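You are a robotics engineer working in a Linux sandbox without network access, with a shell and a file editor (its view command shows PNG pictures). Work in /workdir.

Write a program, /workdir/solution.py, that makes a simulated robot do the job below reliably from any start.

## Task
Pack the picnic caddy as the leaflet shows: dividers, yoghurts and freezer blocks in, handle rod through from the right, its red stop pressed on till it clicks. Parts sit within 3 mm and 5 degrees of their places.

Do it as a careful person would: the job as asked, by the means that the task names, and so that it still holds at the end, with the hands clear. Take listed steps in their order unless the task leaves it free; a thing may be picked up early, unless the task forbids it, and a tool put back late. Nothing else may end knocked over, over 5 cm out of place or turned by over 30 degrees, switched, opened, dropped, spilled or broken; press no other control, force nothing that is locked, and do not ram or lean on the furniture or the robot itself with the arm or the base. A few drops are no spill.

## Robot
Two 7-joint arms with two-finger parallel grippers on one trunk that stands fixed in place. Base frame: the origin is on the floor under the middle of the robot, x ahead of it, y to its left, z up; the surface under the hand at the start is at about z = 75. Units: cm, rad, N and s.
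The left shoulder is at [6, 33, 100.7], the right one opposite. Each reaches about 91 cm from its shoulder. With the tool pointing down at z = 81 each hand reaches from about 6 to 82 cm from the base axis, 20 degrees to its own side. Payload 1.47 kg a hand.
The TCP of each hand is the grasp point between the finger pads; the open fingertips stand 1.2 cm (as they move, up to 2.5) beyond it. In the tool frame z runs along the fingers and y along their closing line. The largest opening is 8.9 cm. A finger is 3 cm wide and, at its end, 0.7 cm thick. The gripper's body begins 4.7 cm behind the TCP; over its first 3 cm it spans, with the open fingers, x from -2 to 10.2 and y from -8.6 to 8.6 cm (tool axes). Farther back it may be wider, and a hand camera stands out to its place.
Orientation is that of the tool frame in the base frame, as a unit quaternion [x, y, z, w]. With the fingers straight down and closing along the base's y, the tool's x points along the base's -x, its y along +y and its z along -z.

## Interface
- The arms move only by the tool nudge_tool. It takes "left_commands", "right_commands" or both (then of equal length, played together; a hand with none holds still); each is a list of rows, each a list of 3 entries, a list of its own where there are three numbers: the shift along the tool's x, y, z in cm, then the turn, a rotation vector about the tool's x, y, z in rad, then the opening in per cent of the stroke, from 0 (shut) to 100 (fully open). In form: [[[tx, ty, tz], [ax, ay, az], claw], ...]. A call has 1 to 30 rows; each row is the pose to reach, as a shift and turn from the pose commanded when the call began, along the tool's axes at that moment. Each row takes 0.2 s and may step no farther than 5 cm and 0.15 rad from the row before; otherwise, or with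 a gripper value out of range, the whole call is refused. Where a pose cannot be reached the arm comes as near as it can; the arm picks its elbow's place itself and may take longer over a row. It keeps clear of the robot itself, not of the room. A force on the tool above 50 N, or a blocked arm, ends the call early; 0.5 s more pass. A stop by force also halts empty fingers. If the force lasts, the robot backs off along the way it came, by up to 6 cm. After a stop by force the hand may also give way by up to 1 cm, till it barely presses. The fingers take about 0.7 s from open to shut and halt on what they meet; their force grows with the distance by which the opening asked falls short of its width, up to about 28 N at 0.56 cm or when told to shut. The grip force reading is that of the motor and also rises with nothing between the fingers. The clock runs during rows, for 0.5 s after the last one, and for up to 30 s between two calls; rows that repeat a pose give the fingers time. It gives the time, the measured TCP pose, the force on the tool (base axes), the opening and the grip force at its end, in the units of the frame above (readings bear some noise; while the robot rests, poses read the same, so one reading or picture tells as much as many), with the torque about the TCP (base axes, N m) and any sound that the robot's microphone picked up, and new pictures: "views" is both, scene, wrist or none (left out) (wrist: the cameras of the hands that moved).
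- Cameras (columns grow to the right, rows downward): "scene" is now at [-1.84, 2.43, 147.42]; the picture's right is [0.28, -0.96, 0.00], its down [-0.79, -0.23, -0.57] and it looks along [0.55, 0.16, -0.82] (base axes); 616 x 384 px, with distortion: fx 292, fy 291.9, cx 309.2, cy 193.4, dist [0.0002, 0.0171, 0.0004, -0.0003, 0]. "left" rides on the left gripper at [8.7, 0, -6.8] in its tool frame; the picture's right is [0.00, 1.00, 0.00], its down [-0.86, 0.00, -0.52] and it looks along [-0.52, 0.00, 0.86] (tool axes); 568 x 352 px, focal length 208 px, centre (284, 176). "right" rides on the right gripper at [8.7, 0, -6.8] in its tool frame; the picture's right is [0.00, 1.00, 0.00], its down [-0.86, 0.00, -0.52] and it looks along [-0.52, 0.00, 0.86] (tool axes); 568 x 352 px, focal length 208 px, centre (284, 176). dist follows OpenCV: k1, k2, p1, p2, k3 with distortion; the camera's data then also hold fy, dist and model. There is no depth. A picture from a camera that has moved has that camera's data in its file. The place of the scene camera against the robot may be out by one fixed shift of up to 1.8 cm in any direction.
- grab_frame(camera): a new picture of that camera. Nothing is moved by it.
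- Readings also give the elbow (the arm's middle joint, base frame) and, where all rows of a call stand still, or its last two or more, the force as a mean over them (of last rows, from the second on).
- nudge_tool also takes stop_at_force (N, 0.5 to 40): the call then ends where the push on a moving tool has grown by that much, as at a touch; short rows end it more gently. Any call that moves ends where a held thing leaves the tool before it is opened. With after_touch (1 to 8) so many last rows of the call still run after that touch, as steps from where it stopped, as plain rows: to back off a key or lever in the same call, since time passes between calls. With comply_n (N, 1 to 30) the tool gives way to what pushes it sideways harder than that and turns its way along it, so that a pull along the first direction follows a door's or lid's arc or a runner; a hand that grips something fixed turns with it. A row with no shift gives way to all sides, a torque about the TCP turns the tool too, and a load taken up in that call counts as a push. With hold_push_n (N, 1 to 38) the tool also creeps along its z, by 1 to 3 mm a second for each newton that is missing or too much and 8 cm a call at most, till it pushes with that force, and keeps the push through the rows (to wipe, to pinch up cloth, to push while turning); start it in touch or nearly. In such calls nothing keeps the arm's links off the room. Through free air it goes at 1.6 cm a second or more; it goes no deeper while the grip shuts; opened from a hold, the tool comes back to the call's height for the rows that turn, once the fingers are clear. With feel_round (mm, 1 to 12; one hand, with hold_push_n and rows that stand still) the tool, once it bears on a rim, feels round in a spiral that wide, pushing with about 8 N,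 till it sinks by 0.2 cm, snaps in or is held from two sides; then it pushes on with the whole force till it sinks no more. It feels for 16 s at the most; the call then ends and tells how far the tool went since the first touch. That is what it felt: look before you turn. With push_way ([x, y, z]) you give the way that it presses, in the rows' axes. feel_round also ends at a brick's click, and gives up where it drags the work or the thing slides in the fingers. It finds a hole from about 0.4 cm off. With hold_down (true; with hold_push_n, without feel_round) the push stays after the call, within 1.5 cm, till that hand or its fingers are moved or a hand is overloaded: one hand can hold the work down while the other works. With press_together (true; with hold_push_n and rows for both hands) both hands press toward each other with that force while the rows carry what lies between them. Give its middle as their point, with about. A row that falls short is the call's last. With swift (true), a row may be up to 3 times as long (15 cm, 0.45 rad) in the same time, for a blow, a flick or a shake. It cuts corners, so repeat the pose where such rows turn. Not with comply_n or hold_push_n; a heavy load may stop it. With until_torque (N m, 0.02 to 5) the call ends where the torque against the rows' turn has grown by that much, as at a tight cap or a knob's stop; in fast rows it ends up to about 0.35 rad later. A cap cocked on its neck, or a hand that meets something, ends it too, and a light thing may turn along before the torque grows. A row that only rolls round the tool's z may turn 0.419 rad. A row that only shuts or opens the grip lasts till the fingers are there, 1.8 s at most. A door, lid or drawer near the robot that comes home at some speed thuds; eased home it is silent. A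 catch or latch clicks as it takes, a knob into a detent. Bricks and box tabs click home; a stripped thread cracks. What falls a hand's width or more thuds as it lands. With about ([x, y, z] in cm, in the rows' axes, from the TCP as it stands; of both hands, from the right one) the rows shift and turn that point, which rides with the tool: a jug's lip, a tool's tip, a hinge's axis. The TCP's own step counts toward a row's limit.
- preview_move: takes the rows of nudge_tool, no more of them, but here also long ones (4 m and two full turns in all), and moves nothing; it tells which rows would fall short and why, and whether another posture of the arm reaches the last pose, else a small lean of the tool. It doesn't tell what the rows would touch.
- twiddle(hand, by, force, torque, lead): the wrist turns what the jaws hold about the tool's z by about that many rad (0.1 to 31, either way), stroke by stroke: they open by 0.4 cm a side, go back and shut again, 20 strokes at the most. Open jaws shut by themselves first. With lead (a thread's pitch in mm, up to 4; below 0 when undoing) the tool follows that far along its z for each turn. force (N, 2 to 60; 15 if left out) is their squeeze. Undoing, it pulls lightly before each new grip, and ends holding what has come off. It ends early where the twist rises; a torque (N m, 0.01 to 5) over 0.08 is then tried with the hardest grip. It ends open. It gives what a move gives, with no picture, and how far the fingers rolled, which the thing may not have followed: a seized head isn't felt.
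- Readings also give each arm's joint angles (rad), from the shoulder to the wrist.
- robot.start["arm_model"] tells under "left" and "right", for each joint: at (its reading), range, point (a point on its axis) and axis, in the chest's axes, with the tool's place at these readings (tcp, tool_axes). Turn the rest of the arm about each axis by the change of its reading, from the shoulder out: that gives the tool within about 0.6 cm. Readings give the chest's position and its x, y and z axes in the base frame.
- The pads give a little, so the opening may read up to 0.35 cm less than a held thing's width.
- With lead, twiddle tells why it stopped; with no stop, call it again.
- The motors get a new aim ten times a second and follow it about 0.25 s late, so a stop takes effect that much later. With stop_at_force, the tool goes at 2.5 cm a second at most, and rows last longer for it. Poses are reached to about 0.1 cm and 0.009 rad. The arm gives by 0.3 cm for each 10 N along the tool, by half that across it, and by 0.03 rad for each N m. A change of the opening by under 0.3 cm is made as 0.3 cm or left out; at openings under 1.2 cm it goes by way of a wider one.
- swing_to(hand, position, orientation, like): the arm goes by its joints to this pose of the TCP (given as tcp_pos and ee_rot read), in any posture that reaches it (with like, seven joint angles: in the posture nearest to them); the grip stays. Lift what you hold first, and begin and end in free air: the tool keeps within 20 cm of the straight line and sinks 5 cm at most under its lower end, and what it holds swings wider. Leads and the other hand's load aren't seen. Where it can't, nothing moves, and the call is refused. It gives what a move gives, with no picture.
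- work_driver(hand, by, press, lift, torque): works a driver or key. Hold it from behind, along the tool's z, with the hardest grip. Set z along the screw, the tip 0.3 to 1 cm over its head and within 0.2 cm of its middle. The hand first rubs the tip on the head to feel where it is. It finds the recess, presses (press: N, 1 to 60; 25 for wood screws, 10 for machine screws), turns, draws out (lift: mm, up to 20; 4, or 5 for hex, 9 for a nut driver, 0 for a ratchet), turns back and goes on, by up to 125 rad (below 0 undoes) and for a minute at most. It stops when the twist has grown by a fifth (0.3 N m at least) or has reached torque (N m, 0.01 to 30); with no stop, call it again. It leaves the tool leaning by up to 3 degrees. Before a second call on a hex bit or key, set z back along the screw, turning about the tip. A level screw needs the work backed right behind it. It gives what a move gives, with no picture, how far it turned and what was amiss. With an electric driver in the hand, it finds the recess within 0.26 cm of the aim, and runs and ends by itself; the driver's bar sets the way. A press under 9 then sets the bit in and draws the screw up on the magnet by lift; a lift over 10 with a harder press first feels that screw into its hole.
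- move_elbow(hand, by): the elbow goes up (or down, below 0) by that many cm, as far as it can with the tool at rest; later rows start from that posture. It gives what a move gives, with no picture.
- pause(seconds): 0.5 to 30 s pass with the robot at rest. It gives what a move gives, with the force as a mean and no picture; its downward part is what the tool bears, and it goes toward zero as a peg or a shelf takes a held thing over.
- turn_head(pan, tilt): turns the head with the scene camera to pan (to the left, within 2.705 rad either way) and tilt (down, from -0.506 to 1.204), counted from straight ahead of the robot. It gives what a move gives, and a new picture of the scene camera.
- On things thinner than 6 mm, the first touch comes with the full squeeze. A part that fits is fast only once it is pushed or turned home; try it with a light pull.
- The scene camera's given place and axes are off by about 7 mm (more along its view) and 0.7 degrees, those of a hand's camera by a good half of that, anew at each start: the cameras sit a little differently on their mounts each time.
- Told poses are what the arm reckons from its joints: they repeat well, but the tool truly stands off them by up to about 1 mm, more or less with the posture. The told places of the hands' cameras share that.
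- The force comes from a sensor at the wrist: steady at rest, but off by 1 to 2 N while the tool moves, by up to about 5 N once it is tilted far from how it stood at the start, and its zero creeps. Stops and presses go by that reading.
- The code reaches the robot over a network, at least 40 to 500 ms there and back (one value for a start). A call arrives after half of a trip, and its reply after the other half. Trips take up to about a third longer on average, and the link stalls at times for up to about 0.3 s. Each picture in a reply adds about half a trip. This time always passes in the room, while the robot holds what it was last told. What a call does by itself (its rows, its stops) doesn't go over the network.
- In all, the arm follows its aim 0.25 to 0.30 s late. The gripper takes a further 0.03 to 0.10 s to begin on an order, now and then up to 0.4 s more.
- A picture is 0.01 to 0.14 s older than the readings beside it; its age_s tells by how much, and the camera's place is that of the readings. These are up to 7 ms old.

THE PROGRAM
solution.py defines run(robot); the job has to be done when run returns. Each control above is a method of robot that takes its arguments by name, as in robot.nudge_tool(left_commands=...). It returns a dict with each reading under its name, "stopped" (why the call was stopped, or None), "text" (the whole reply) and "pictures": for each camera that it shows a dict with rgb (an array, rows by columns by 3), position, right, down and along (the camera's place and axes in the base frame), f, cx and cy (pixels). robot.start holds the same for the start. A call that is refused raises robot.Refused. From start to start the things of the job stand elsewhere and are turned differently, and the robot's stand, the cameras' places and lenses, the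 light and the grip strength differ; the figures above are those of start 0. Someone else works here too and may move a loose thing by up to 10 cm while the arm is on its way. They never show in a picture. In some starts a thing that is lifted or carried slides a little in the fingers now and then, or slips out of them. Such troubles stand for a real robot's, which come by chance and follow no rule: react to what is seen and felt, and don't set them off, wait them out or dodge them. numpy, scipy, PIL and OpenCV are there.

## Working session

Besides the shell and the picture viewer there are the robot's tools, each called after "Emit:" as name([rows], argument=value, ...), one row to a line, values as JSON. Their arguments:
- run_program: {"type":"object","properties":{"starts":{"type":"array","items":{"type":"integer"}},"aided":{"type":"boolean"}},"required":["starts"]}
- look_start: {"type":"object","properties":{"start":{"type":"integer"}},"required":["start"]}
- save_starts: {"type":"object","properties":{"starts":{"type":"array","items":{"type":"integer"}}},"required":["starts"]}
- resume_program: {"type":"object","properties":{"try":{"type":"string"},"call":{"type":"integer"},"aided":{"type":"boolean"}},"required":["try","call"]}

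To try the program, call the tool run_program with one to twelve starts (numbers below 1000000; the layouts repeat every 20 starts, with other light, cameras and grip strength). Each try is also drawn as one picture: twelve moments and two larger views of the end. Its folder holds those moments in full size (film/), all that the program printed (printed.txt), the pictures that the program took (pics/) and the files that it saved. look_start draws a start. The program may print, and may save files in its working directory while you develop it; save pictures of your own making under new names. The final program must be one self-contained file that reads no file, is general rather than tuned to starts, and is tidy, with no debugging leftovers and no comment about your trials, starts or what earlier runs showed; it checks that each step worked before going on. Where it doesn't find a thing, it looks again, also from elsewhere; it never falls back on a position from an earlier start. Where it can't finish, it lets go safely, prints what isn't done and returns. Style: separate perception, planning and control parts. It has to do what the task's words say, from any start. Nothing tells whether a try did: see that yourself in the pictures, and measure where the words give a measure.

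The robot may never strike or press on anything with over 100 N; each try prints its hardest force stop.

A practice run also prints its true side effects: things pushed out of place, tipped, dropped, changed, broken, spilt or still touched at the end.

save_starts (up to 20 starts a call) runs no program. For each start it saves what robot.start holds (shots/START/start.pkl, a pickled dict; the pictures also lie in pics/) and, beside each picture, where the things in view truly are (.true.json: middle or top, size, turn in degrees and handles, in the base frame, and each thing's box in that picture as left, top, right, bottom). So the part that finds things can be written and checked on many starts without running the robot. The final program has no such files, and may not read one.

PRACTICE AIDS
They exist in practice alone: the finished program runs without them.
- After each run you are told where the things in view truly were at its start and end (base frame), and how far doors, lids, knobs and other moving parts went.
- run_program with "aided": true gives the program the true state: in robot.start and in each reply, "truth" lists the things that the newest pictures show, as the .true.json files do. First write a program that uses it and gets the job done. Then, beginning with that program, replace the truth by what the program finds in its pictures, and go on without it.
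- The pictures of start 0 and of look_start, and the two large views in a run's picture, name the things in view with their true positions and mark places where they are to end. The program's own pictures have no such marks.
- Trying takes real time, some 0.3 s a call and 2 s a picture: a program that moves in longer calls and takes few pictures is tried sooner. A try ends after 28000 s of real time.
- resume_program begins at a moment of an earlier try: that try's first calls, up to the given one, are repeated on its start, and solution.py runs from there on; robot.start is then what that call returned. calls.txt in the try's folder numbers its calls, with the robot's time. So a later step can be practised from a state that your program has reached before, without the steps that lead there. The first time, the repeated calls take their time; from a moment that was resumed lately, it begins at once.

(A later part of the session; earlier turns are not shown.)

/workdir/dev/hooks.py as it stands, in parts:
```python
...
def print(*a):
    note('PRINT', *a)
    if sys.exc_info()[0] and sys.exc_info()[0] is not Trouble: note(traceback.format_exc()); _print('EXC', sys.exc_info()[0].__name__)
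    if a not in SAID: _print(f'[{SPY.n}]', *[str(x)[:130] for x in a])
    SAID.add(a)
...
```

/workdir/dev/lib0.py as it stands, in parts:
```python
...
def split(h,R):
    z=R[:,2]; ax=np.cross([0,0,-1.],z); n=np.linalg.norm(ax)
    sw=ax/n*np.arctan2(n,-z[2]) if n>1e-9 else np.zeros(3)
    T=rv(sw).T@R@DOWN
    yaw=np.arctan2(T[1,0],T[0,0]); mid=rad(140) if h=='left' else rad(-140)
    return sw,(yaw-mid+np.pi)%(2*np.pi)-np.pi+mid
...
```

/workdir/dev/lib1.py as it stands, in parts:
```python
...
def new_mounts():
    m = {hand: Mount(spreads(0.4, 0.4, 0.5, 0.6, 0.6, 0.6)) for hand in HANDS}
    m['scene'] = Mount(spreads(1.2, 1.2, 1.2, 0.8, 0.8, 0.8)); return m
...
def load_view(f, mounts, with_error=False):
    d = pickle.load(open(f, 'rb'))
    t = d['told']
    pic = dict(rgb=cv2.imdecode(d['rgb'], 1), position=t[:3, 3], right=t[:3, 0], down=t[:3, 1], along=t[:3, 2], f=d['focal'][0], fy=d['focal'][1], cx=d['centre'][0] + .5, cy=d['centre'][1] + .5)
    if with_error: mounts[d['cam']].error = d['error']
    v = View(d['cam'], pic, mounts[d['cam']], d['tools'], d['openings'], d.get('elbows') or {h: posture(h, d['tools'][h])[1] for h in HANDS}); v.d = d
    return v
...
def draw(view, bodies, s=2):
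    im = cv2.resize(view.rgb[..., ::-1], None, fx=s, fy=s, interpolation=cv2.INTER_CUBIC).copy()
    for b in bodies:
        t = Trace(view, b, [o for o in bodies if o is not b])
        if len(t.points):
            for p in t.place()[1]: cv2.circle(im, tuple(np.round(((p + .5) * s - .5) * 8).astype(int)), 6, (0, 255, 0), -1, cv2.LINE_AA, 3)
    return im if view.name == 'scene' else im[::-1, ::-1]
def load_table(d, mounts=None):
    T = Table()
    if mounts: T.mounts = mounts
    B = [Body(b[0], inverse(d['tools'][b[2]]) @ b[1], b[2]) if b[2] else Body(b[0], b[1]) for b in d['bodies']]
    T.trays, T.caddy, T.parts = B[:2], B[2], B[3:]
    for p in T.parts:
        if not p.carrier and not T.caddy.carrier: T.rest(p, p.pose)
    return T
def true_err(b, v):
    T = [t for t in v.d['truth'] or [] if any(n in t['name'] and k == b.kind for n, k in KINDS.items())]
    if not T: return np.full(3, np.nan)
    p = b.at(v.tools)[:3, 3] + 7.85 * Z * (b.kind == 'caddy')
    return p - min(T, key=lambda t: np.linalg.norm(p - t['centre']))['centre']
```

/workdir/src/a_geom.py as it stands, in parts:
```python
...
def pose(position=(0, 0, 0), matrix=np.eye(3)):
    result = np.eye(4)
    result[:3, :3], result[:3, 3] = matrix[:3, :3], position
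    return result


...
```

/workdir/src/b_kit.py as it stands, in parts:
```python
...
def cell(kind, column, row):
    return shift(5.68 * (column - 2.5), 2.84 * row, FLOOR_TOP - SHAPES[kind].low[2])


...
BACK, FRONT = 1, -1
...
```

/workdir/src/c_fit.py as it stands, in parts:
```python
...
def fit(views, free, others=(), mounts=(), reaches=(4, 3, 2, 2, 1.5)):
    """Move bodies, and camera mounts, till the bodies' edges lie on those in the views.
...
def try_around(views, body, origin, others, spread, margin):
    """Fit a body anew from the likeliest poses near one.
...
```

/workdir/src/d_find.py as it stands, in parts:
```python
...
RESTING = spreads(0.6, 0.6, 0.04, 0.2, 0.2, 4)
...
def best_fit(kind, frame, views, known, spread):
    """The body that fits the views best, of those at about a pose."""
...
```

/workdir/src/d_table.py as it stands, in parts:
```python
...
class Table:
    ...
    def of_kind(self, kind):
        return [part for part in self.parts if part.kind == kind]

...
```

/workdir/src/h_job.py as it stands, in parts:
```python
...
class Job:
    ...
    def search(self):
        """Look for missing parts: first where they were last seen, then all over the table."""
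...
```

```bash
cd /workdir && cat src/d_find.py
```

```text
# ======================================================================================
# Perception: finding things by their colour and shape
# ======================================================================================

YAW_STEPS = {'tray': 3, 'caddy': 5, 'short divider': 6, 'long divider': 3, 'rod': 2.5}
ON_A_TRAY = ('freezer block', 'grape yoghurt', 'orange yoghurt', 'short divider')
UPSIDE_DOWN = turn(X, 180)
RESTING = spreads(0.6, 0.6, 0.04, 0.2, 0.2, 4)
PROPPED = spreads(0.6, 0.6, 0.6, 4, 4, 4)
LIKELY, PLAIN = 1.25, 1.9


def pixel_grid(view):
    return np.stack(np.meshgrid(*map(np.arange, view.size)), -1)


def balance_white(view):
    """Take the camera's colour cast from the commonest bright colour at the table's level."""
    spots = view.on_level(pixel_grid(view)[::3, ::3], TABLE_TOP)
    colours = view.rgb[::3, ::3][(np.abs(spots[..., :2] - [42, 15]) < [20, 50]).all(-1)].astype('f4') + 1
    if len(colours) < 200:
        return
    colours = colours[colours.sum(1) >= np.quantile(colours.sum(1), 0.4)]
    casts, clipped = np.log((colours + 12) / (colours[:, 1:2] + 12)), colours.max(1) > 250
    seeds = casts[::1 + len(casts) // 150]
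    distances = np.linalg.norm(seeds[:, None] - casts, axis=2)
    votes = np.exp(-0.5 * (distances / 0.025) ** 2) @ (colours.mean(1) ** 2 * np.where(clipped, 0.2, 1))
    white = np.argmax(votes * np.exp(-0.5 * (np.linalg.norm(seeds, axis=1) / 0.28) ** 2))
    colours = colours[(distances[white] < 0.08) & ~clipped]
    if len(colours) > 30:
        view.mount.gains = np.median(colours.mean(1, keepdims=True) / colours, axis=0)


def free_range(view, kind, known):
    """For each pixel, how far it sees before a known body; 0 on the arms, and on bodies with the kind's colour."""
    ranges, eye = np.full(view.rgb.shape[:2], 500, 'f4'), view.camera[:3, 3]
    things = [(*arm, True) for arm in view.arms]
    things += [(body.shape, body.at(view.tools), body.kind == kind) for body in known if body.kind != 'tray']
    for solids, frame, masked in things:
        own = np.full_like(ranges, 500)
        pieces = [apply(frame, corners) for corners in solids.corners]
        for reach, points in sorted(((np.linalg.norm(p - eye, axis=1).max(), p) for p in pieces), key=lambda p: -p[0]):
            if (apply(inverse(view.camera), points)[:, 2] > 0.5).all():
                cv2.fillConvexPoly(own, cv2.convexHull(view.project(points)[0].round().astype(np.int32)), reach)
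        covered = own < 500
        if masked or view.likeness(kind)[covered].sum() > 0.12 * covered.sum():
            own[covered] = 0
        ranges = np.minimum(ranges, own)
    for cover in ON_A_TRAY if kind == 'tray' else ():
        ranges[view.likeness(cover) > 0.5] = 0
    return cv2.erode(ranges, np.ones((3, 3)))


class Evidence:
    """How much the views speak for a kind of thing at points in space; 0.2 where they don't see."""

    def __init__(self, kind, views, known):
        self.kind = kind
        self.layers = [(view, np.dstack([view.likeness(kind), free_range(view, kind, known)])) for view in views]

    def __call__(self, points):
        like, seen = 0.005, 0.025
        for view, image in self.layers:
            pixels, inside = view.project(points)
            colour, free = np.moveaxis(sample(image, pixels, cv2.INTER_NEAREST), -1, 0)
            distance = np.linalg.norm(points - view.camera[:3, 3], axis=-1)
            weight = inside * (distance < free) * (30 / distance) ** 2
            like, seen = like + weight * colour, seen + weight
        return like / seen

    def score(self, frame):
        points, weights = probes(SHAPES[self.kind], frame)
        return float(self(points[None])[0] @ weights)


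def attitudes(kind, fallen):
    """The ways, up to a half turn, in which a kind of thing stands or lies."""
    if kind == 'rod' or fallen:
        tipped = turn(X if 'divider' in kind else Y, 90)
        return [turn(Z, yaw) @ tipped for yaw in np.arange(0, 180, YAW_STEPS.get(kind, 12))]
    if kind == 'freezer block':
        return [turn(Z, yaw) for yaw in range(0, 90, 10)]
    return [turn(Z, yaw) for yaw in np.arange(0, 180, YAW_STEPS.get(kind, 180))]


@lru_cache(None)
def filling(shape, count):
    """Points inside a shape. They crowd toward its ends, which alone tell where it lies along its length."""
    points = shape.low + (shape.high - shape.low) * np.random.default_rng(0).beta(0.6, 0.6, (8000, 3))
    return points[shape.depth(points) < 0][:count]


def probes(shape, frame, cell=0.4):
    """Points inside a shape at a pose and just beside it, with the weights that make a score of their colour."""
    inside = filling(shape, round(400 * cell ** 1.5 + 50))
    beside, random = inside.copy(), np.random.default_rng(0)
    axes = np.argsort(np.abs(frame[2, :3]))
    for index, point in enumerate(beside):
        axis, side = axes[index % 2], index % 4 // 2 * 2 - 1
        point[axis] = side * (shape.high[axis] + random.uniform(1, 3.5) * cell)
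    return apply(frame, np.vstack([inside, beside])), np.repeat([1, -0.7], len(inside)) / len(inside)


def at_rest(shape, attitude):
    """The pose in which a shape that is turned so rests on the level 0."""
    return moved(attitude, -apply(attitude, np.vstack(shape.corners))[:, 2].min() * Z)


def candidates(evidence, area, count, fallen=False, floor=TABLE_TOP):
    """The likeliest poses, with their scores, at rest on a floor within an area that is given by its corners."""
    kind = evidence.kind
    shape, cell = SHAPES[kind], 0.8 if kind in ('tray', 'caddy') else 0.4
    rim = int(np.linalg.norm(np.maximum(-shape.low, shape.high)[:2 if kind == 'tray' else 3]) / cell) + 8
    xs, ys = (np.arange(low - rim * cell, high + rim * cell, cell) for low, high in zip(*area))
    grid = np.stack(np.meshgrid(xs, ys, [floor], indexing='ij'), -1)[:, :, 0]

    @lru_cache(None)
    def level(height):
        return evidence(grid + (TRAY_FLOOR + height * cell) * Z)

    def score_map(frame):
        points, weights = probes(shape, frame, cell)
        return sum(weight * level(k)[rim + i:len(xs) - rim + i, rim + j:len(ys) - rim + j]
                   for (i, j, k), weight in zip(np.round(points / cell).astype(int), weights))

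    frames = [at_rest(shape, attitude) for attitude in attitudes(kind, fallen)]
    scores = np.array([score_map(frame) for frame in frames])
    best = scores.max(0)
    peaks = np.argwhere((best >= cv2.dilate(best, np.ones((7, 7)))) & (best > max(0.15, 0.4 * best.max())))
    peaks = sorted(peaks, key=lambda peak: -best[tuple(peak)])[:count]
    return [(float(best[i, j]), moved(frames[scores[:, i, j].argmax()], grid[rim + i, rim + j])) for i, j in peaks]


def leaning(evidence, frame):
    """The score and the pose, near a given one and at any slant, that has a shape most in its colour."""
    random, points = np.random.default_rng(0), filling(SHAPES[evidence.kind], 120) @ frame[:3, :3].T
    mean, spread = np.zeros(6), np.diag(spreads(1.2, 1.2, 1.5, 20, 20, 12) ** 2)
    for _ in range(20):
        draws = random.multivariate_normal(mean, spread, 200)
        placed = points @ Rotation.from_rotvec(-draws[:, 3:]).as_matrix() + (frame[:3, 3] + draws[:, :3])[:, None]
        scores = (evidence(placed) * (placed[..., 2] > TABLE_TOP)).mean(1) - 0.03 * (draws[:, 3:] ** 2).sum(1)
        best = draws[np.argsort(-scores)[:30]]
        mean, spread = best.mean(0), 0.6 * np.cov(best.T) + 0.4 * spread
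    return float(scores.max()), pose(frame[:3, 3] + mean[:3], rotation(mean[3:]) @ frame[:3, :3])


def floor_under(frame, known):
    """The height of the tray or the table under a pose."""
    on_tray = any((np.abs(apply(inverse(body.pose), frame[:3, 3])) < body.shape.high)[:2].all()
                  for body in known if body.kind == 'tray')
    return TABLE_TOP + TRAY_FLOOR * on_tray


def overlap(body, others):
    """Whether a body takes up room that one of the others has."""
    points = apply(body.at(), filling(body.shape, 150))
    return any(np.mean(other.shape.depth(apply(inverse(other.at()), points)) < 0) > 0.06
               for other in others if other.kind != 'tray' and not holder(other))


def variants(kind, frame):
    """Poses that the colour alone hardly tells from a given one."""
    frames = [frame]
    if kind == 'freezer block':
        frames += [frame @ turn(Z, 30), frame @ turn(Z, -30)]
    if kind == 'rod':
        frames += [moved(frame, ROD_CRADLE * Z)]
    if kind in ('rod', 'stop') or frame[2, 2] < 0.7:
        frames += [frame @ UPSIDE_DOWN for frame in frames]
    return frames


def best_fit(kind, frame, views, known, spread):
    """The body that fits the views best, of those at about a pose."""
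    bodies = [Body(kind, variant) for variant in variants(kind, frame)]
    near = sorted(views, key=lambda view: -fame(view, bodies[0]))[:4]
    for body in bodies:
        fit(near, {body: spread}, known, reaches=(8, 5, 3, 2))
        if 0.4 < body.support < AMPLE_SUPPORT and ('divider' in kind or not stands(body.origin)):
            try_around(near, body, body.origin if spread is PROPPED else body.pose, known, spread, 0.0)
        if not stands(body.pose):
            fit(near, {body: PROPPED}, known)
            lowest = min(apply(body.pose, body.shape.skeleton), key=lambda point: point[2])
            sunk = floor_under(pose(lowest), known) - lowest[2]
            if sunk > 0.2:
                body.pose = moved(body.pose, sunk * Z)
                fit(near, {body: RESTING}, known)
    return max(bodies, key=merit)


def choose(evidence, bodies, known, count, least):
    """The best of some fitted bodies that are clear of each other, and are seen at least so clearly."""
    totals = [merit(body) + evidence.score(body.pose) for body in bodies]
    found = []
    for index in np.argsort(totals)[::-1]:
        if totals[index] > least and len(found) < count and not overlap(bodies[index], known + found):
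            found.append(bodies[index])
    return found


def grounded(frame, known):
    """A pose that was found at the table's level, raised onto the tray if it lies over one."""
    return moved(frame, (floor_under(frame, known) - TABLE_TOP) * Z)


def find(kind, views, area, known, count, floors, credible):
    """Up to count further credible bodies of a kind that rest in the usual way within an area.

    Unless those are plain to see, bodies that lie or lean anyhow on the floors compete with them;
    floors pairs areas with their heights.
    """
    def fitted(frames, spread):
        return [body for body in (best_fit(kind, frame, views, known, spread) for frame in frames) if credible(body)]

    evidence = Evidence(kind, views, known)
    bodies = fitted([grounded(frame, known) for _, frame in candidates(evidence, area, count + 3)], RESTING)
    if len(choose(evidence, bodies, known, count, PLAIN)) < count:
        seeds = [seed for (area, floor), fallen in product(floors, (False, True))
                 for seed in candidates(evidence, area, count + 1, fallen, floor)]
        frames = [grounded(frame, known) for frame in best_of(seeds, count + 3)]
        slanted = best_of([leaning(evidence, frame) for frame in frames], count + 1)
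        bodies += fitted(frames[:count + 1] + slanted, PROPPED)
    return choose(evidence, bodies, known, count, LIKELY)


def best_of(scored, count):
    return [frame for _, frame in sorted(scored, key=lambda pair: -pair[0])[:count]]


def fame(view, body):
    """How large and how whole a view would show a body."""
    frame = body.at(view.tools)
    inside = view.project(apply(frame, body.shape.skeleton))[1]
    return inside.mean() / np.linalg.norm(frame[:3, 3] - view.camera[:3, 3])


def near_by(views, body):
    """Whether any of the views is near enough to judge a part."""
    return max(fame(view, body) for view in views) > 1 / 48


def stands(frame):
    return abs(frame[2, 2]) > 0.97
```

```bash
cd /workdir && cat src/b_kit.py; cat dev/lib1.py; cat dev/hooks.py
```

```text
# ======================================================================================
# The kit and the gripper
# ======================================================================================
# The caddy's frame lies on the table under its middle: x to the right and y to the back,
# for someone who faces its label. Every part's frame lies in the part's middle.

CADDY_HALF_LENGTH, CADDY_HALF_WIDTH = 12.14, 6.24
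GABLE_INSIDE, WALL_INSIDE, LINER = 11.49, 5.75, 0.3
WALL_TOP, FLOOR_TOP = 5.48, 0.7
GROOVE_WIDTH, GROOVES = 0.6, (-5.68, 0.0, 5.68)
HOLE_HEIGHT, HOLE_RADIUS, CADDY_HEIGHT = 14.04, 0.74, 15.8
DIVIDER_HEIGHT, DIVIDER_THICKNESS = 4.8, 0.5
ROD_TIP, ROD_SHOULDER, ROD_NECK, ROD_END = -13.5, -12.4, 12.1, 13.5
CAP_FOOT, CAP_WIDTH = 3.97, 1.76
TABLE_TOP, TRAY_FLOOR, TRAY_RIM, ROD_CRADLE = 75.0, 0.4, 1.2, 0.48


def caddy_shape():
    half, wide, slot = CADDY_HALF_LENGTH, CADDY_HALF_WIDTH, GROOVE_WIDTH / 2
    ear = [(1.72, 11.0)] + [(1.72 * c, CADDY_HEIGHT - 1.72 * (1 - s)) for c, s, _ in ring(1, 0, 24)[:7]]
    roof = [(wide, 0), (wide, 5.83), (1.7, 12.28)]
    corners = [box((-half, half), (-wide, wide), (0, FLOOR_TOP))]
    holes = []
    stops = [-GABLE_INSIDE - slot, *GROOVES, GABLE_INSIDE + slot]
    for s in (-1, 1):
        faces = (s * GABLE_INSIDE, s * half)
        for outline in (roof, ear):
            corners.append([(x, t * y, z) for x in faces for y, z in outline for t in (-1, 1)])
        holes += [(HOLE_RADIUS, shift(x, 0, HOLE_HEIGHT) @ turn(Y, 90)) for x in faces]
        corners.append(box((-half, half), (s * WALL_INSIDE, s * wide), (0, WALL_TOP)))
        for a, b in zip(stops, stops[1:]):
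            corners.append(box((a + slot, b - slot), (s * (WALL_INSIDE - LINER), s * WALL_INSIDE),
                               (0, WALL_TOP)))
        for t in (-1, 1):
            corners.append(box((s * (GABLE_INSIDE - LINER), s * GABLE_INSIDE),
                               (t * slot, t * WALL_INSIDE), (0, WALL_TOP)))
    return Shape(corners, 0.5, holes)


def divider_shape(length, slots, side):
    """A plate along x, with slots from its middle to its upper (side 1) or lower edge."""
    faces, edge, slot = np.array([-0.5, 0.5]) * DIVIDER_THICKNESS, side * DIVIDER_HEIGHT / 2, 0.29
    stops = [-length / 2 - slot, *slots, length / 2 + slot]
    teeth = [box((a + slot, b - slot), faces, (0, edge)) for a, b in zip(stops, stops[1:])]
    return Shape([box((-length / 2, length / 2), faces, (0, -edge))] + teeth, 0.3)


def tray_shape():
    outline = [(15 - 1.2 * (1 - c), 10.5 - 1.2 * (1 - s)) for c, s, _ in ring(1, 0, 12)[:4]]
    floor = [(i * x, j * y, z) for x, y in outline for i in (-1, 1) for j in (-1, 1) for z in (0, TRAY_FLOOR)]
    rims = [box((-14, 14), (s * 10.1, s * 10.5), (0, TRAY_RIM)) for s in (-1, 1)]
    rims += [box((s * 14.6, s * 15), (-9.5, 9.5), (0, TRAY_RIM)) for s in (-1, 1)]
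    return Shape([floor] + rims, 1.0)


def clips_shape():
    """What holds the dividers and the rod on the left tray."""
    clips = [(x, 3.2, 0.65) for x in (-11.1, -3.7, 3.7, 11.1)] + [(x, -1.8, 0.65) for x in (-11.1, -3.7)]
    clips += [(x, y, half) for x in (-8.4, 8.4) for y, half in ((8.0, 0.65), (-7.2, 1.15))]
    return Shape([box((x - 0.7, x + 0.7), (y - half, y + half), (0, 2.0)) for x, y, half in clips], 0.7)


def yoghurt_shape(*radii):
    return turned_shape(list(zip(radii, (-4.9, -3.65, -1.65, -0.3, 1.5, 3.4, 4.9))), (0, 6), 0.4)


SHAPES = {
    'caddy': caddy_shape(),
    'tray': tray_shape(),
    'clips': clips_shape(),
    'backdrop': Shape([box((-80, 80), (22.0, 26), (0, 18)), box((-80, 80), (25.5, 45), (0, 28))], 20),
    'leeway': Shape([box((-CADDY_HALF_LENGTH - 8, CADDY_HALF_LENGTH + 8), (-10, 10), (0, CADDY_HEIGHT))], 20),
    'short divider': divider_shape(11.4, (0.0,), 1),
    'long divider': divider_shape(22.8, GROOVES, -1),
    'freezer block': Shape([blunt_box((-2.17, 2.17), (-2.17, 2.17), (-4.85, CAP_FOOT), 0.24),
                            np.vstack([ring(CAP_WIDTH / 2, z, 12) for z in (3.9, 4.85)])], 0.45),
    'grape yoghurt': yoghurt_shape(1.69, 1.83, 2.21, 2.16, 2.28, 2.3, 2.35),
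    'orange yoghurt': yoghurt_shape(1.7, 1.85, 2.24, 2.18, 2.33, 2.39, 2.36),
    'rod': turned_shape([(0.3, ROD_TIP), (0.41, ROD_TIP + 0.12), (0.41, ROD_SHOULDER), (0.55, ROD_SHOULDER),
                         (0.675, ROD_SHOULDER + 0.13), (0.675, ROD_NECK), (1.125, ROD_NECK),
                         (1.125, ROD_END - 0.35), (0.8, ROD_END)], (0, 1, 4, 6, 7, 8), 0.3),
    'stop': turned_shape([(1.15, -0.9), (1.15, 0.62), (0.87, 0.9)], (0, 1, 2), 0.2),
}

WIDTHS = {'caddy': 0.8, 'short divider': 0.5, 'long divider': 0.5, 'freezer block': 4.34,
          'grape yoghurt': 4.48, 'orange yoghurt': 4.65, 'rod': 1.35, 'stop': 2.3}
COUNTS = {'orange yoghurt': 3, 'grape yoghurt': 3, 'freezer block': 2, 'long divider': 1, 'short divider': 3,
          'rod': 1, 'stop': 1}


def cell(kind, column, row):
    return shift(5.68 * (column - 2.5), 2.84 * row, FLOOR_TOP - SHAPES[kind].low[2])


def rod_place(tip):
    """The rod's pose in line with the holes, with its tip at this x."""
    return shift(tip - ROD_TIP, 0, HOLE_HEIGHT) @ turn(Y, 90)


def stop_place(short):
    """The stop's pose in line with the threaded rod, this far short of home."""
    return shift(ROD_SHOULDER + 0.04 - 0.9 - short, 0, HOLE_HEIGHT - 0.065) @ turn(Y, -90)


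BACK, FRONT = 1, -1
DIVIDERS = ([('short divider', flat(x, 0, FLOOR_TOP + DIVIDER_HEIGHT / 2, 90)) for x in GROOVES]
            + [('long divider', shift(z=FLOOR_TOP + DIVIDER_HEIGHT / 2))])
ITEMS = [(kind, cell(kind, column, row)) for kind, row, columns in (
    ('freezer block', BACK, (2,)), ('freezer block', FRONT, (3,)),
    ('grape yoghurt', BACK, (1, 3, 4)), ('orange yoghurt', FRONT, (1, 2, 4))) for column in columns]
ROD_HOME, STOP_HOME = rod_place(CADDY_HALF_LENGTH - ROD_NECK + ROD_TIP), stop_place(0)
PLACES = DIVIDERS + ITEMS + [('rod', ROD_HOME), ('stop', STOP_HOME)]

FULL_OPENING = 8.89
PAD_HALF_WIDTH, PAD_THICKNESS, PAD_LENGTH = 1.5, 0.65, 3.8
PAD_MIDDLE = 1.6 * Z
CAMERA_PLACE = np.array([8.7, 0, -6.8])


def fingertip(opening):
    """How far the fingertips stand beyond the TCP; they swing on links."""
    return float(np.sqrt(5.5 ** 2 - (opening / 2 - 0.9) ** 2) - 2.95)


def gripper_corners(opening):
    """The gripper in its tool frame: the two pads first, the camera last."""
    half, tip = opening / 2, fingertip(opening)
    knuckle, knuckle_z = np.interp(opening, (0, 2.5, 5.2, 8.9), (5.1, 5.9, 6.9, 8.3)), -3.7 - 0.35 * opening
    pads, links = [], []
    for s in (-1, 1):
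        pads.append(box((-PAD_HALF_WIDTH, PAD_HALF_WIDTH), (s * half, s * (half + PAD_THICKNESS)),
                        (tip - PAD_LENGTH, tip)))
        links.append(box((-0.85, 0.85), (s * (half + 0.3), s * (half + 1.3)), (tip - 4.5, tip - 1.0)))
        outline = [(half + 0.3, tip - 3.8), (half + 1.7, tip - 3.8), (knuckle, knuckle_z),
                   (4.5, -8.5), (1.5, -8.5), (0.9 + 0.3 * half, -4.7)]
        links.append([(x, s * y, z) for y, z in outline for x in (-1.3, 1.3)])
    body = np.vstack([box((-2.3, 2.9), (-5, 5), (-4.7,)), box((-3.6, 3.6), (-5, 5), (-11, -16))])
    return pads + links + [body, box((-5.5, -2), (-2, 2), (-7.5, -12)), box((6.5, 10.2), (-2, 2), (-6.2, -9.5))]


WRIST = box((-4.5, 4.5), (-4.5, 4.5), (-16, -28))


@lru_cache(None)
def gripper_shape(opening):
    """The gripper with the wrist behind it."""
    return Shape(gripper_corners(opening) + [WRIST], 0.5)


def arm_solids(tool, opening, elbow, with_camera):
    """A gripper and the forearm that leads to it, in the tool frame."""
    forearm = np.vstack([joint + box(*[(-6, 6)] * 3) for joint in (-25 * Z, apply(inverse(tool), elbow))])
    return Solids(gripper_corners(opening)[:None if with_camera else -1] + [WRIST, forearm])
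import glob, json, pickle, sys, time
exec(''.join(open(f).read() for f in sorted(glob.glob('/workdir/src/*.py'))))
np.set_printoptions(precision=2, suppress=True, linewidth=200)
KINDS = {'picnic caddy': 'caddy', 'short divider': 'short divider', 'long divider': 'long divider', 'freezer block': 'freezer block',
         'grape yoghurt': 'grape yoghurt', 'orange yoghurt': 'orange yoghurt', 'handle rod': 'rod', 'red end stop': 'stop'}
def true_bodies(s):
    T = json.load(open(f'/workdir/shots/{s % 20}/pics/000_scene.true.json'))['things']
    L = [t for t in T if 'long div' in t['name']][0]; I = [t for t in T if 'sealed' in t['name'] or 'freezer' in t['name']]
    B = [Body('tray', flat(*L['centre'][:2], 75, L['yaw']) @ shift(y=-8)), Body('tray', flat(*np.mean([t['centre'][:2] for t in I], 0), 75, I[0]['yaw']))]
    for t in T:
        k = [v for n, v in KINDS.items() if n in t['name']]
        if k:
            c = list(t['centre'])
            if k[0] == 'caddy': c[2] = 75
            B.append(Body(k[0], flat(*c, t['yaw']) if k[0] != 'rod' else flat(*c, L['yaw']) @ turn(Y, 90)))
    return B
def new_mounts():
    m = {hand: Mount(spreads(0.4, 0.4, 0.5, 0.6, 0.6, 0.6)) for hand in HANDS}
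    m['scene'] = Mount(spreads(1.2, 1.2, 1.2, 0.8, 0.8, 0.8)); return m
def start_views(s, mounts):
    st = pickle.load(open(f'/workdir/shots/{s}/start.pkl', 'rb'))
    class R: start = st
    a = Arms(R)
    return [View(c, st['pictures'][c], mounts[c], a.tools, a.openings, a.elbows) for c in ('scene', 'left', 'right')], a
def load_view(f, mounts, with_error=False):
    d = pickle.load(open(f, 'rb'))
    t = d['told']
    pic = dict(rgb=cv2.imdecode(d['rgb'], 1), position=t[:3, 3], right=t[:3, 0], down=t[:3, 1], along=t[:3, 2], f=d['focal'][0], fy=d['focal'][1], cx=d['centre'][0] + .5, cy=d['centre'][1] + .5)
    if with_error: mounts[d['cam']].error = d['error']
    v = View(d['cam'], pic, mounts[d['cam']], d['tools'], d['openings'], d.get('elbows') or {h: posture(h, d['tools'][h])[1] for h in HANDS}); v.d = d
    return v
def labels(view, bodies, step=2):
    """ray cast: index of body per sampled pixel, and the hit point in the body's frame"""
    px = np.stack(np.meshgrid(np.arange(0, view.size[0], step), np.arange(0, view.size[1], step)), -1)
    rays = view.rays(px.reshape(-1, 2)); eye = view.camera[:3, 3]
    best = np.full(len(rays), 1e9); lab = np.full(len(rays), -1); hit = np.zeros((len(rays), 3))
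    for i, (sol, fr) in enumerate([(b.shape, b.at(view.tools)) for b in bodies] + view.arms):
        back = inverse(fr); e = apply(back, eye); r = rays @ back[:3, :3].T
        idx = np.nonzero(sol.may_block(e, e + 200 * r))[0]
        if not len(idx): continue
        rate = (r[idx].astype('f4') @ sol.normals).reshape(len(idx), *sol.planes.shape[:2]); rate[rate == 0] = 1e-9
        cr = -(sol.planes[..., :3] @ e + sol.planes[..., 3]) / rate
        en = np.where(rate < 0, cr, 0).max(2); lv = np.where(rate > 0, cr, 1e9).min(2)
        t = np.where(lv > en, en, 1e9).min(1); w = t < best[idx]
        best[idx[w]] = t[w]; lab[idx[w]] = i if i < len(bodies) else -2; hit[idx[w]] = e + r[idx[w]] * t[w, None]
    return lab.reshape(px.shape[:2]), hit.reshape(*px.shape[:2], 3), px
def draw(view, bodies, s=2):
    im = cv2.resize(view.rgb[..., ::-1], None, fx=s, fy=s, interpolation=cv2.INTER_CUBIC).copy()
    for b in bodies:
        t = Trace(view, b, [o for o in bodies if o is not b])
        if len(t.points):
            for p in t.place()[1]: cv2.circle(im, tuple(np.round(((p + .5) * s - .5) * 8).astype(int)), 6, (0, 255, 0), -1, cv2.LINE_AA, 3)
    return im if view.name == 'scene' else im[::-1, ::-1]
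def load_table(d, mounts=None):
    T = Table()
    if mounts: T.mounts = mounts
    B = [Body(b[0], inverse(d['tools'][b[2]]) @ b[1], b[2]) if b[2] else Body(b[0], b[1]) for b in d['bodies']]
    T.trays, T.caddy, T.parts = B[:2], B[2], B[3:]
    for p in T.parts:
        if not p.carrier and not T.caddy.carrier: T.rest(p, p.pose)
    return T
def true_err(b, v):
    T = [t for t in v.d['truth'] or [] if any(n in t['name'] and k == b.kind for n, k in KINDS.items())]
    if not T: return np.full(3, np.nan)
    p = b.at(v.tools)[:3, 3] + 7.85 * Z * (b.kind == 'caddy')
    return p - min(T, key=lambda t: np.linalg.norm(p - t['centre']))['centre']


# ---- development hooks ----
import pickle, time, traceback, json, sys
np.set_printoptions(precision=2, suppress=True, linewidth=200)
KINDS = {'picnic caddy': 'caddy', 'short divider': 'short divider', 'long divider': 'long divider', 'freezer block': 'freezer block',
         'grape yoghurt': 'grape yoghurt', 'orange yoghurt': 'orange yoghurt', 'handle rod': 'rod', 'red end stop': 'stop'}
_print = print
def note(*a):
    with open('notes.txt', 'a') as f: _print(SPY.n, round(SPY.clock), *a, file=f)
def print(*a):
    note('PRINT', *a)
    if sys.exc_info()[0] and sys.exc_info()[0] is not Trouble: note(traceback.format_exc()); _print('EXC', sys.exc_info()[0].__name__)
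    if a not in SAID: _print(f'[{SPY.n}]', *[str(x)[:130] for x in a])
    SAID.add(a)
SAID = set()
class Spy:
    def __init__(s, robot): s.r = robot; s.start = robot.start; s.Refused = robot.Refused; s.n = 0; s.truth = robot.start.get('truth'); s.clock = 0
    def __getattr__(s, name):
        def call(**kw):
            s.n += 1
            r = getattr(s.r, name)(**kw)
            if r.get('truth'): s.truth = r['truth']
            s.clock = r.get('clock', s.clock)
            if 'left_elbow' in r:
                with open('log.txt', 'a') as f: _print(s.n, name, r['clock'], {k: v for k, v in kw.items() if 'commands' not in k}, *[(h[0].upper(), len(kw.get(h + '_commands', [])), r[h + '_tcp_pos'], r[h + '_elbow'], r[h + '_joint angles'][:3], r[h + '_joint angles'][6], r[h + '_opening'], r[h + '_wrist_force']) for h in HANDS if h + '_commands' in kw or kw.get('hand') == h], 'STOP' if r['stopped'] else '', file=f)
            for ln in r.get('text', '').splitlines():
                if not ln.startswith(('clock', 'left_', 'right_', 'chest', 'head', 'left joints', 'right joints')) and 'as much as was asked' not in ln and name not in ('grab_frame', 'move_elbow'): note('   !', name, ln[:300], '| heard:', r.get('heard'))
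            return r
        return call
SPY = None
_view = Pilot.view
def view(self, camera, pictures):
    v = _view(self, camera, pictures); v.n = SPY.n; v.truth = SPY.truth
    d = dict(cam=camera, rgb=cv2.imencode('.png', v.rgb)[1], told=v.told, focal=v.focal, centre=v.centre, tools=v.tools, openings=self.openings, elbows=self.elbows, truth=SPY.truth, error=v.mount.error, gains=v.mount.gains,
             bodies=[(b.kind, b.at(v.tools), holder(b), b.carrier is self.table.caddy) for b in self.table.bodies], clock=SPY.clock)
    pickle.dump(d, open('v%04d.pkl' % v.n, 'wb'))
    return v
Pilot.view = view
_fit = fit
def fit(views, free, *a, **k):
    tr = _fit(views, free, *a, **k)
    for v in views: v.traces = [(t.place()[1], t.linearise()[0], t.strength) for t in tr if t.view is v]
    return tr
def overlay(views):
    for v in views:
        s = 2
        im = cv2.resize(v.rgb[..., ::-1], None, fx=s, fy=s, interpolation=cv2.INTER_CUBIC).copy()
        for t in getattr(v, 'traces', []):
            for p, e, st in zip(*t):
                c = (0, 0, 0) if st < .15 else (0, 255, 0) if abs(e) < .5 else (0, 255, 255) if abs(e) < 1 else (0, 0, 255)
                cv2.circle(im, tuple(np.round(((p + .5) * s - .5) * 8).astype(int)), 6, c, -1, cv2.LINE_AA, 3)
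        cv2.imwrite('o%04d.jpg' % v.n, im if v.name == 'scene' else im[::-1, ::-1], [1, 85])
def true_error(b, views):
    T = [t for v in views for t in v.truth or [] if any(n in t['name'] and k == b.kind for n, k in KINDS.items())]
    if not T: return ''
    p = b.at(views[-1].tools)[:3, 3] + 7.85 * Z * (b.kind == 'caddy')
    t = min(T, key=lambda t: np.linalg.norm(p - t['centre']))
    return f"err{(p - t['centre']).round(2)} tilt {t['tilt']}"
_confirm = Table.confirm
def confirm(self, views, *bodies):
    before = [b.pose for b in bodies]
    out = _confirm(self, views, *bodies)
    for v in views:
        tr = [t for t in (Trace(v, b, [o for o in self.bodies if o is not b]) for b in bodies) if len(t.points) > 3]
        for t in tr: t.measure(1.5)
        v.traces = [(t.place()[1], t.linearise()[0], t.strength) for t in tr]
    overlay(views)
    note('  see', '+'.join(v.name[0] for v in views), *[f"| {b.kind}{'@' + b.carrier[0] if b.carrier in HANDS else ''} s{b.support:.2f}{'' if b.shown else '?'} d{gap(p, b.pose)[0]:.2f}/{gap(p, b.pose)[1]:.1f} {true_error(b, views)}" for p, b in zip(before, bodies)])
    return out
Table.confirm = confirm
def wrap_method(cls, name, after=None, before=None):
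    f = getattr(cls, name)
    def g(self, *a, **k):
        if before: before(self, *a, **k)
        r = f(self, *a, **k)
        if after: after(self, r, *a, **k)
        return r
    setattr(cls, name, g)
wrap_method(Job, 'attempt', before=lambda s, name, step: note('STEP', name))
wrap_method(Pilot, 'unwind', before=lambda s, h: note('UNWIND', h, s.state[h + '_joint angles']), after=lambda s, r, h: note('  unwound', s.state[h + '_joint angles']))
wrap_method(Job, 'recover', before=lambda s: note('RECOVER'))
wrap_method(Table, 'calibrate', after=lambda s, r, views, scene: (overlay(views + [scene]), note('calibrated', s.missing(), 'caddy', s.caddy.pose[:2, 3], round(yaw_of(s.caddy.pose)), *[f'| {b.kind[:6]} {true_error(b, [scene])}' for b in s.bodies[2:]])))
wrap_method(Table, 'forget', before=lambda s, p, tools: note('FORGET', p.kind, p.at(tools)[:3, 3]))
wrap_method(Table, 'rest', after=lambda s, r, p, f: note('  rest', p.kind, 'in caddy' if p.carrier else '', p.pose[:3, 3], p.pose[:3, 2], round(p.support, 2)) if s.caddy.support and SPY.n > 40 else 0)
wrap_method(Pilot, 'close_on', after=lambda s, r, w, o: note('  grip', w.hand, w.part.kind, 'asked', round(s.asked[w.hand], 2), 'got', s.openings[w.hand], s.state[w.hand + '_grip_force']))
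wrap_method(Pilot, 'feel', after=lambda s, r, hand, goal, force, step=0: note('  feel', hand, force, r, 'short', (s.tools[hand] - goal)[:3, 3], s.force(hand)))
wrap_method(Pilot, 'advance_both', after=lambda s, r, way: note('  both', round(way, 2), s.force('left'), s.force('right'), s.tools['left'][:3, 3], s.tools['right'][:3, 3], s.clicked))
_set_down = Pilot.set_down
def set_down(s, part, frame):
    held, hand = part.pose, part.carrier
    _set_down(s, part, frame)
    foot = part.shape.low * Z; tool = s.tools[hand]; R = tool[:3, :3].T
    note('  foot', part.kind[:2], hand[0], *(R @ (apply(tool @ held, foot) - apply(frame, foot))).round(3)[:2], 'tcp', *(R @ (tool - frame @ inverse(held))[:3, 3]).round(3)[:2])
Pilot.set_down = set_down
def noted(fn):
    def g(table, parts, *a):
        t0 = time.time(); c, w = fn(table, parts, *a)
        note('  plan', parts[0].kind, round(c, 2), *([w.hand, w.part.at()[:3, 3], 'tool z', (w.part.at() @ w.grip)[:3, 2], 'grip', w.grip[:3, 3], 'yaw', round(lean_and_yaw(w.part.at() @ w.grip)[1]), 'open', round(w.opening, 2)] if w else []), f'{time.time() - t0:.1f}s')
        return c, w
    return g
plan_fetch, plan_lift = noted(plan_fetch), noted(plan_lift)
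_plan_handover = plan_handover
def plan_handover(*a):
    t0 = time.time(); r = _plan_handover(*a); note('  handover', round(r[0], 2), r[1][:3, 2], r[2][:3, 3], r[2][:3, 2], f'{time.time() - t0:.1f}s'); return r
_plan_turn = plan_turn
def plan_turn(table, goal, lift):
    r = _plan_turn(table, goal, lift); note('  turn', round(r[0], 2), r[1].hand, r[1].grip[:3, 3], 'to', goal[:2, 3]); return r
_run = run
def run(robot):
    global SPY
    SPY = Spy(robot)
    try: _run(SPY)
    except Exception: note(traceback.format_exc()); _print('CRASH', traceback.format_exc()[-200:])
    _print('calls', SPY.n, 'clock', round(SPY.clock))
```

```bash
cd /workdir && export OMP_NUM_THREADS=1 OPENBLAS_NUM_THREADS=1 && cp -r src old/src_039 && ls runs/039_start272/v00*.pkl | xargs -n1 basename | tr '\n' ' ' && cat > dev/k20.py <<'EOF'
exec(open('/workdir/dev/lib1.py').read())
R = '/workdir/runs/039_start272/'
def views_of(ns):
    M = new_mounts(); V = [load_view(R + 'v%04d.pkl' % n, M, True) for n in ns]
    for v in V: v.mount.gains = v.d['gains']
    return M, V
fs = sorted(int(f[-8:-4]) for f in glob.glob(R + 'v*.pkl'))
ns = [n for n in fs if n <= 62][-4:]
M, V = views_of(ns); T = load_table(V[0].d, M)
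y = [p for p in T.of_kind('orange yoghurt') if p.pose[0, 3] > 8][0]
print('before', y.pose[:3, 3], true_err(y, V[0]))
o = y.pose
fit(V, {y: RESTING}, T.bodies, reaches=(4, 3, 2, 1.5)); print('fit', y.support, true_err(y, V[0]))
t0 = time.time(); try_around(V, y, o, [b for b in T.bodies if b is not y], RESTING, 0.1); print('around', y.support, true_err(y, V[0]), time.time() - t0)
for v in V:
    y.pose = o
    fit([v], {y: RESTING}, T.bodies, reaches=(4, 3, 2, 1.5)); a = (round(y.support, 2), true_err(y, v))
    try_around([v], y, o, [b for b in T.bodies if b is not y], RESTING, 0.1); print('single', a, round(y.support, 2), true_err(y, v))
T.parts.remove(y)
b = best_fit('orange yoghurt', T.caddy.pose @ cell('orange yoghurt', 4, FRONT), V, T.bodies, RESTING); print('best_fit', b.support, b.tint, true_err(b, V[0]))
cv2.imwrite('/tmp/a.png', np.vstack([np.hstack([draw(v, [b], 2)[150:600, 250:900] for v in V[i:i+2]]) for i in (0, 2)]))
EOF
python dev/k20.py
```

```text
v0004.pkl v0005.pkl v0015.pkl v0016.pkl v0017.pkl v0019.pkl v0021.pkl v0024.pkl v0026.pkl v0035.pkl v0046.pkl v0047.pkl v0056.pkl v0058.pkl v0060.pkl v0062.pkl v0073.pkl v0075.pkl v0077.pkl v0079.pkl v0081.pkl v0083.pkl v0085.pkl v0087.pkl v0089.pkl v0091.pkl v0093.pkl v0095.pkl v0097.pkl v0099.pkl before [ 8.4  -2.75  5.64] [-0.32  0.53  0.07]
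fit 0.5308063904911031 [-0.14  0.28  0.09]
around 0.9641457334796872 [-0.01  0.06  0.07] 0.30329394340515137
single (1.0, array([-0.01,  0.13,  0.08])) 1.0 [-0.    0.12  0.08]
single (0.34, array([-0.18,  0.31,  0.07])) 0.88 [0.05 0.06 0.07]
single (0.46, array([-0.2 ,  0.58,  0.07])) 1.0 [0.01 0.05 0.07]
single (0.69, array([-0.16,  0.12,  0.07])) 0.97 [-0.07  0.05  0.09]
best_fit 0.9533598154438836 0.6898330650152503 [-0.01  0.05  0.05]
```

```bash
cd /workdir && export OMP_NUM_THREADS=1 OPENBLAS_NUM_THREADS=1 && python - <<'EOF'
import glob, re, numpy as np
rows = []
for f in sorted(glob.glob('runs/0[23][0-9]_start*/notes.txt')):
    if not re.search(r'runs/(027|028|032|038)', f): continue
    for ln in open(f):
        if ' see ' in ln:
            for m in re.finditer(r'\| (\w+ (?:yoghurt|block)) s([\d.]+)(\??) d([\d.]+)/([\d.]+) err\[(.*?)\]', ln):
                rows.append((float(m[2]), f[5:18], ln.split()[0], ln.split()[3], m[1], m[3], m[4], m[6]))
s = np.array([r[0] for r in rows]); print(len(s), np.quantile(s, [0.01, 0.03, 0.1, 0.5]))
for r in sorted(rows)[:30]: print(r)
EOF
```

```text
1200 [0.   0.4  0.83 0.94]
(0.0, '027_start103/', '167', 's+l+r', 'freezer block', '?', '0.00', '-0.08 -0.05  0.  ')
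(0.0, '027_start114/', '448', 's+l+r', 'freezer block', '?', '0.00', '0.07 0.05 0.13')
(0.0, '027_start114/', '448', 's+l+r', 'freezer block', '?', '0.00', '0.13 0.04 0.1 ')
(0.0, '027_start114/', '448', 's+l+r', 'grape yoghurt', '?', '0.00', '-0.01  0.04  0.09')
(0.0, '027_start114/', '448', 's+l+r', 'grape yoghurt', '?', '0.00', '-0.03  0.1   0.1 ')
(0.0, '027_start114/', '448', 's+l+r', 'grape yoghurt', '?', '0.00', '0.02 0.09 0.08')
(0.0, '027_start114/', '448', 's+l+r', 'orange yoghurt', '?', '0.00', '0.07 0.06 0.09')
(0.0, '027_start114/', '448', 's+l+r', 'orange yoghurt', '?', '0.00', '0.16 0.07 0.09')
(0.0, '027_start114/', '448', 's+l+r', 'orange yoghurt', '?', '0.00', '0.18 0.08 0.08')
(0.0, '027_start114/', '541', 's+l+r', 'freezer block', '?', '0.00', '0.09 0.1  0.07')
(0.0, '027_start114/', '541', 's+l+r', 'grape yoghurt', '?', '0.00', ' 0.01 -0.08  0.08')
(0.0, '027_start114/', '541', 's+l+r', 'grape yoghurt', '?', '0.00', ' 0.09 -0.02  0.04')
(0.0, '027_start114/', '541', 's+l+r', 'grape yoghurt', '?', '0.00', '-0.01 -0.03  0.07')
(0.0, '027_start114/', '541', 's+l+r', 'orange yoghurt', '?', '0.00', '0.1  0.11 0.01')
(0.0, '027_start114/', '541', 's+l+r', 'orange yoghurt', '?', '0.00', '0.14 0.02 0.04')
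(0.0, '027_start114/', '589', 's+l+r', 'freezer block', '?', '0.00', '0.08 0.06 0.12')
(0.0, '027_start114/', '589', 's+l+r', 'grape yoghurt', '?', '0.00', ' 0.07 -0.14  0.05')
(0.0, '027_start114/', '589', 's+l+r', 'grape yoghurt', '?', '0.00', '-0.02 -0.3   0.12')
(0.0, '027_start114/', '589', 's+l+r', 'grape yoghurt', '?', '0.00', '-0.1  -0.15  0.12')
(0.0, '027_start114/', '589', 's+l+r', 'orange yoghurt', '?', '0.00', ' 0.05 -0.08  0.07')
(0.0, '027_start114/', '589', 's+l+r', 'orange yoghurt', '?', '0.00', '0.03 0.04 0.02')
(0.0, '027_start114/', '592', 's+l+r', 'freezer block', '?', '0.00', '0.1  0.08 0.12')
(0.0, '027_start114/', '592', 's+l+r', 'grape yoghurt', '?', '0.00', ' 0.02 -0.28  0.13')
(0.0, '027_start114/', '592', 's+l+r', 'grape yoghurt', '?', '0.00', ' 0.08 -0.12  0.06')
(0.0, '027_start114/', '592', 's+l+r', 'grape yoghurt', '?', '0.00', '-0.05 -0.13  0.13')
(0.0, '027_start114/', '592', 's+l+r', 'orange yoghurt', '?', '0.00', ' 0.1  -0.08  0.08')
(0.0, '027_start114/', '592', 's+l+r', 'orange yoghurt', '?', '0.00', '0.05 0.04 0.03')
(0.0, '028_start122/', '273', 'l+l+l+l', 'grape yoghurt', '?', '0.00', ' 0.06 -0.04  0.02')
(0.0, '028_start124/', '261', 'l+l+l+l', 'freezer block', '?', '0.00', ' 0.   -0.06  0.06')
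(0.29, '028_start124/', '406', 'r', 'orange yoghurt', '', '0.00', ' 0.37 -6.83 -1.75')
```

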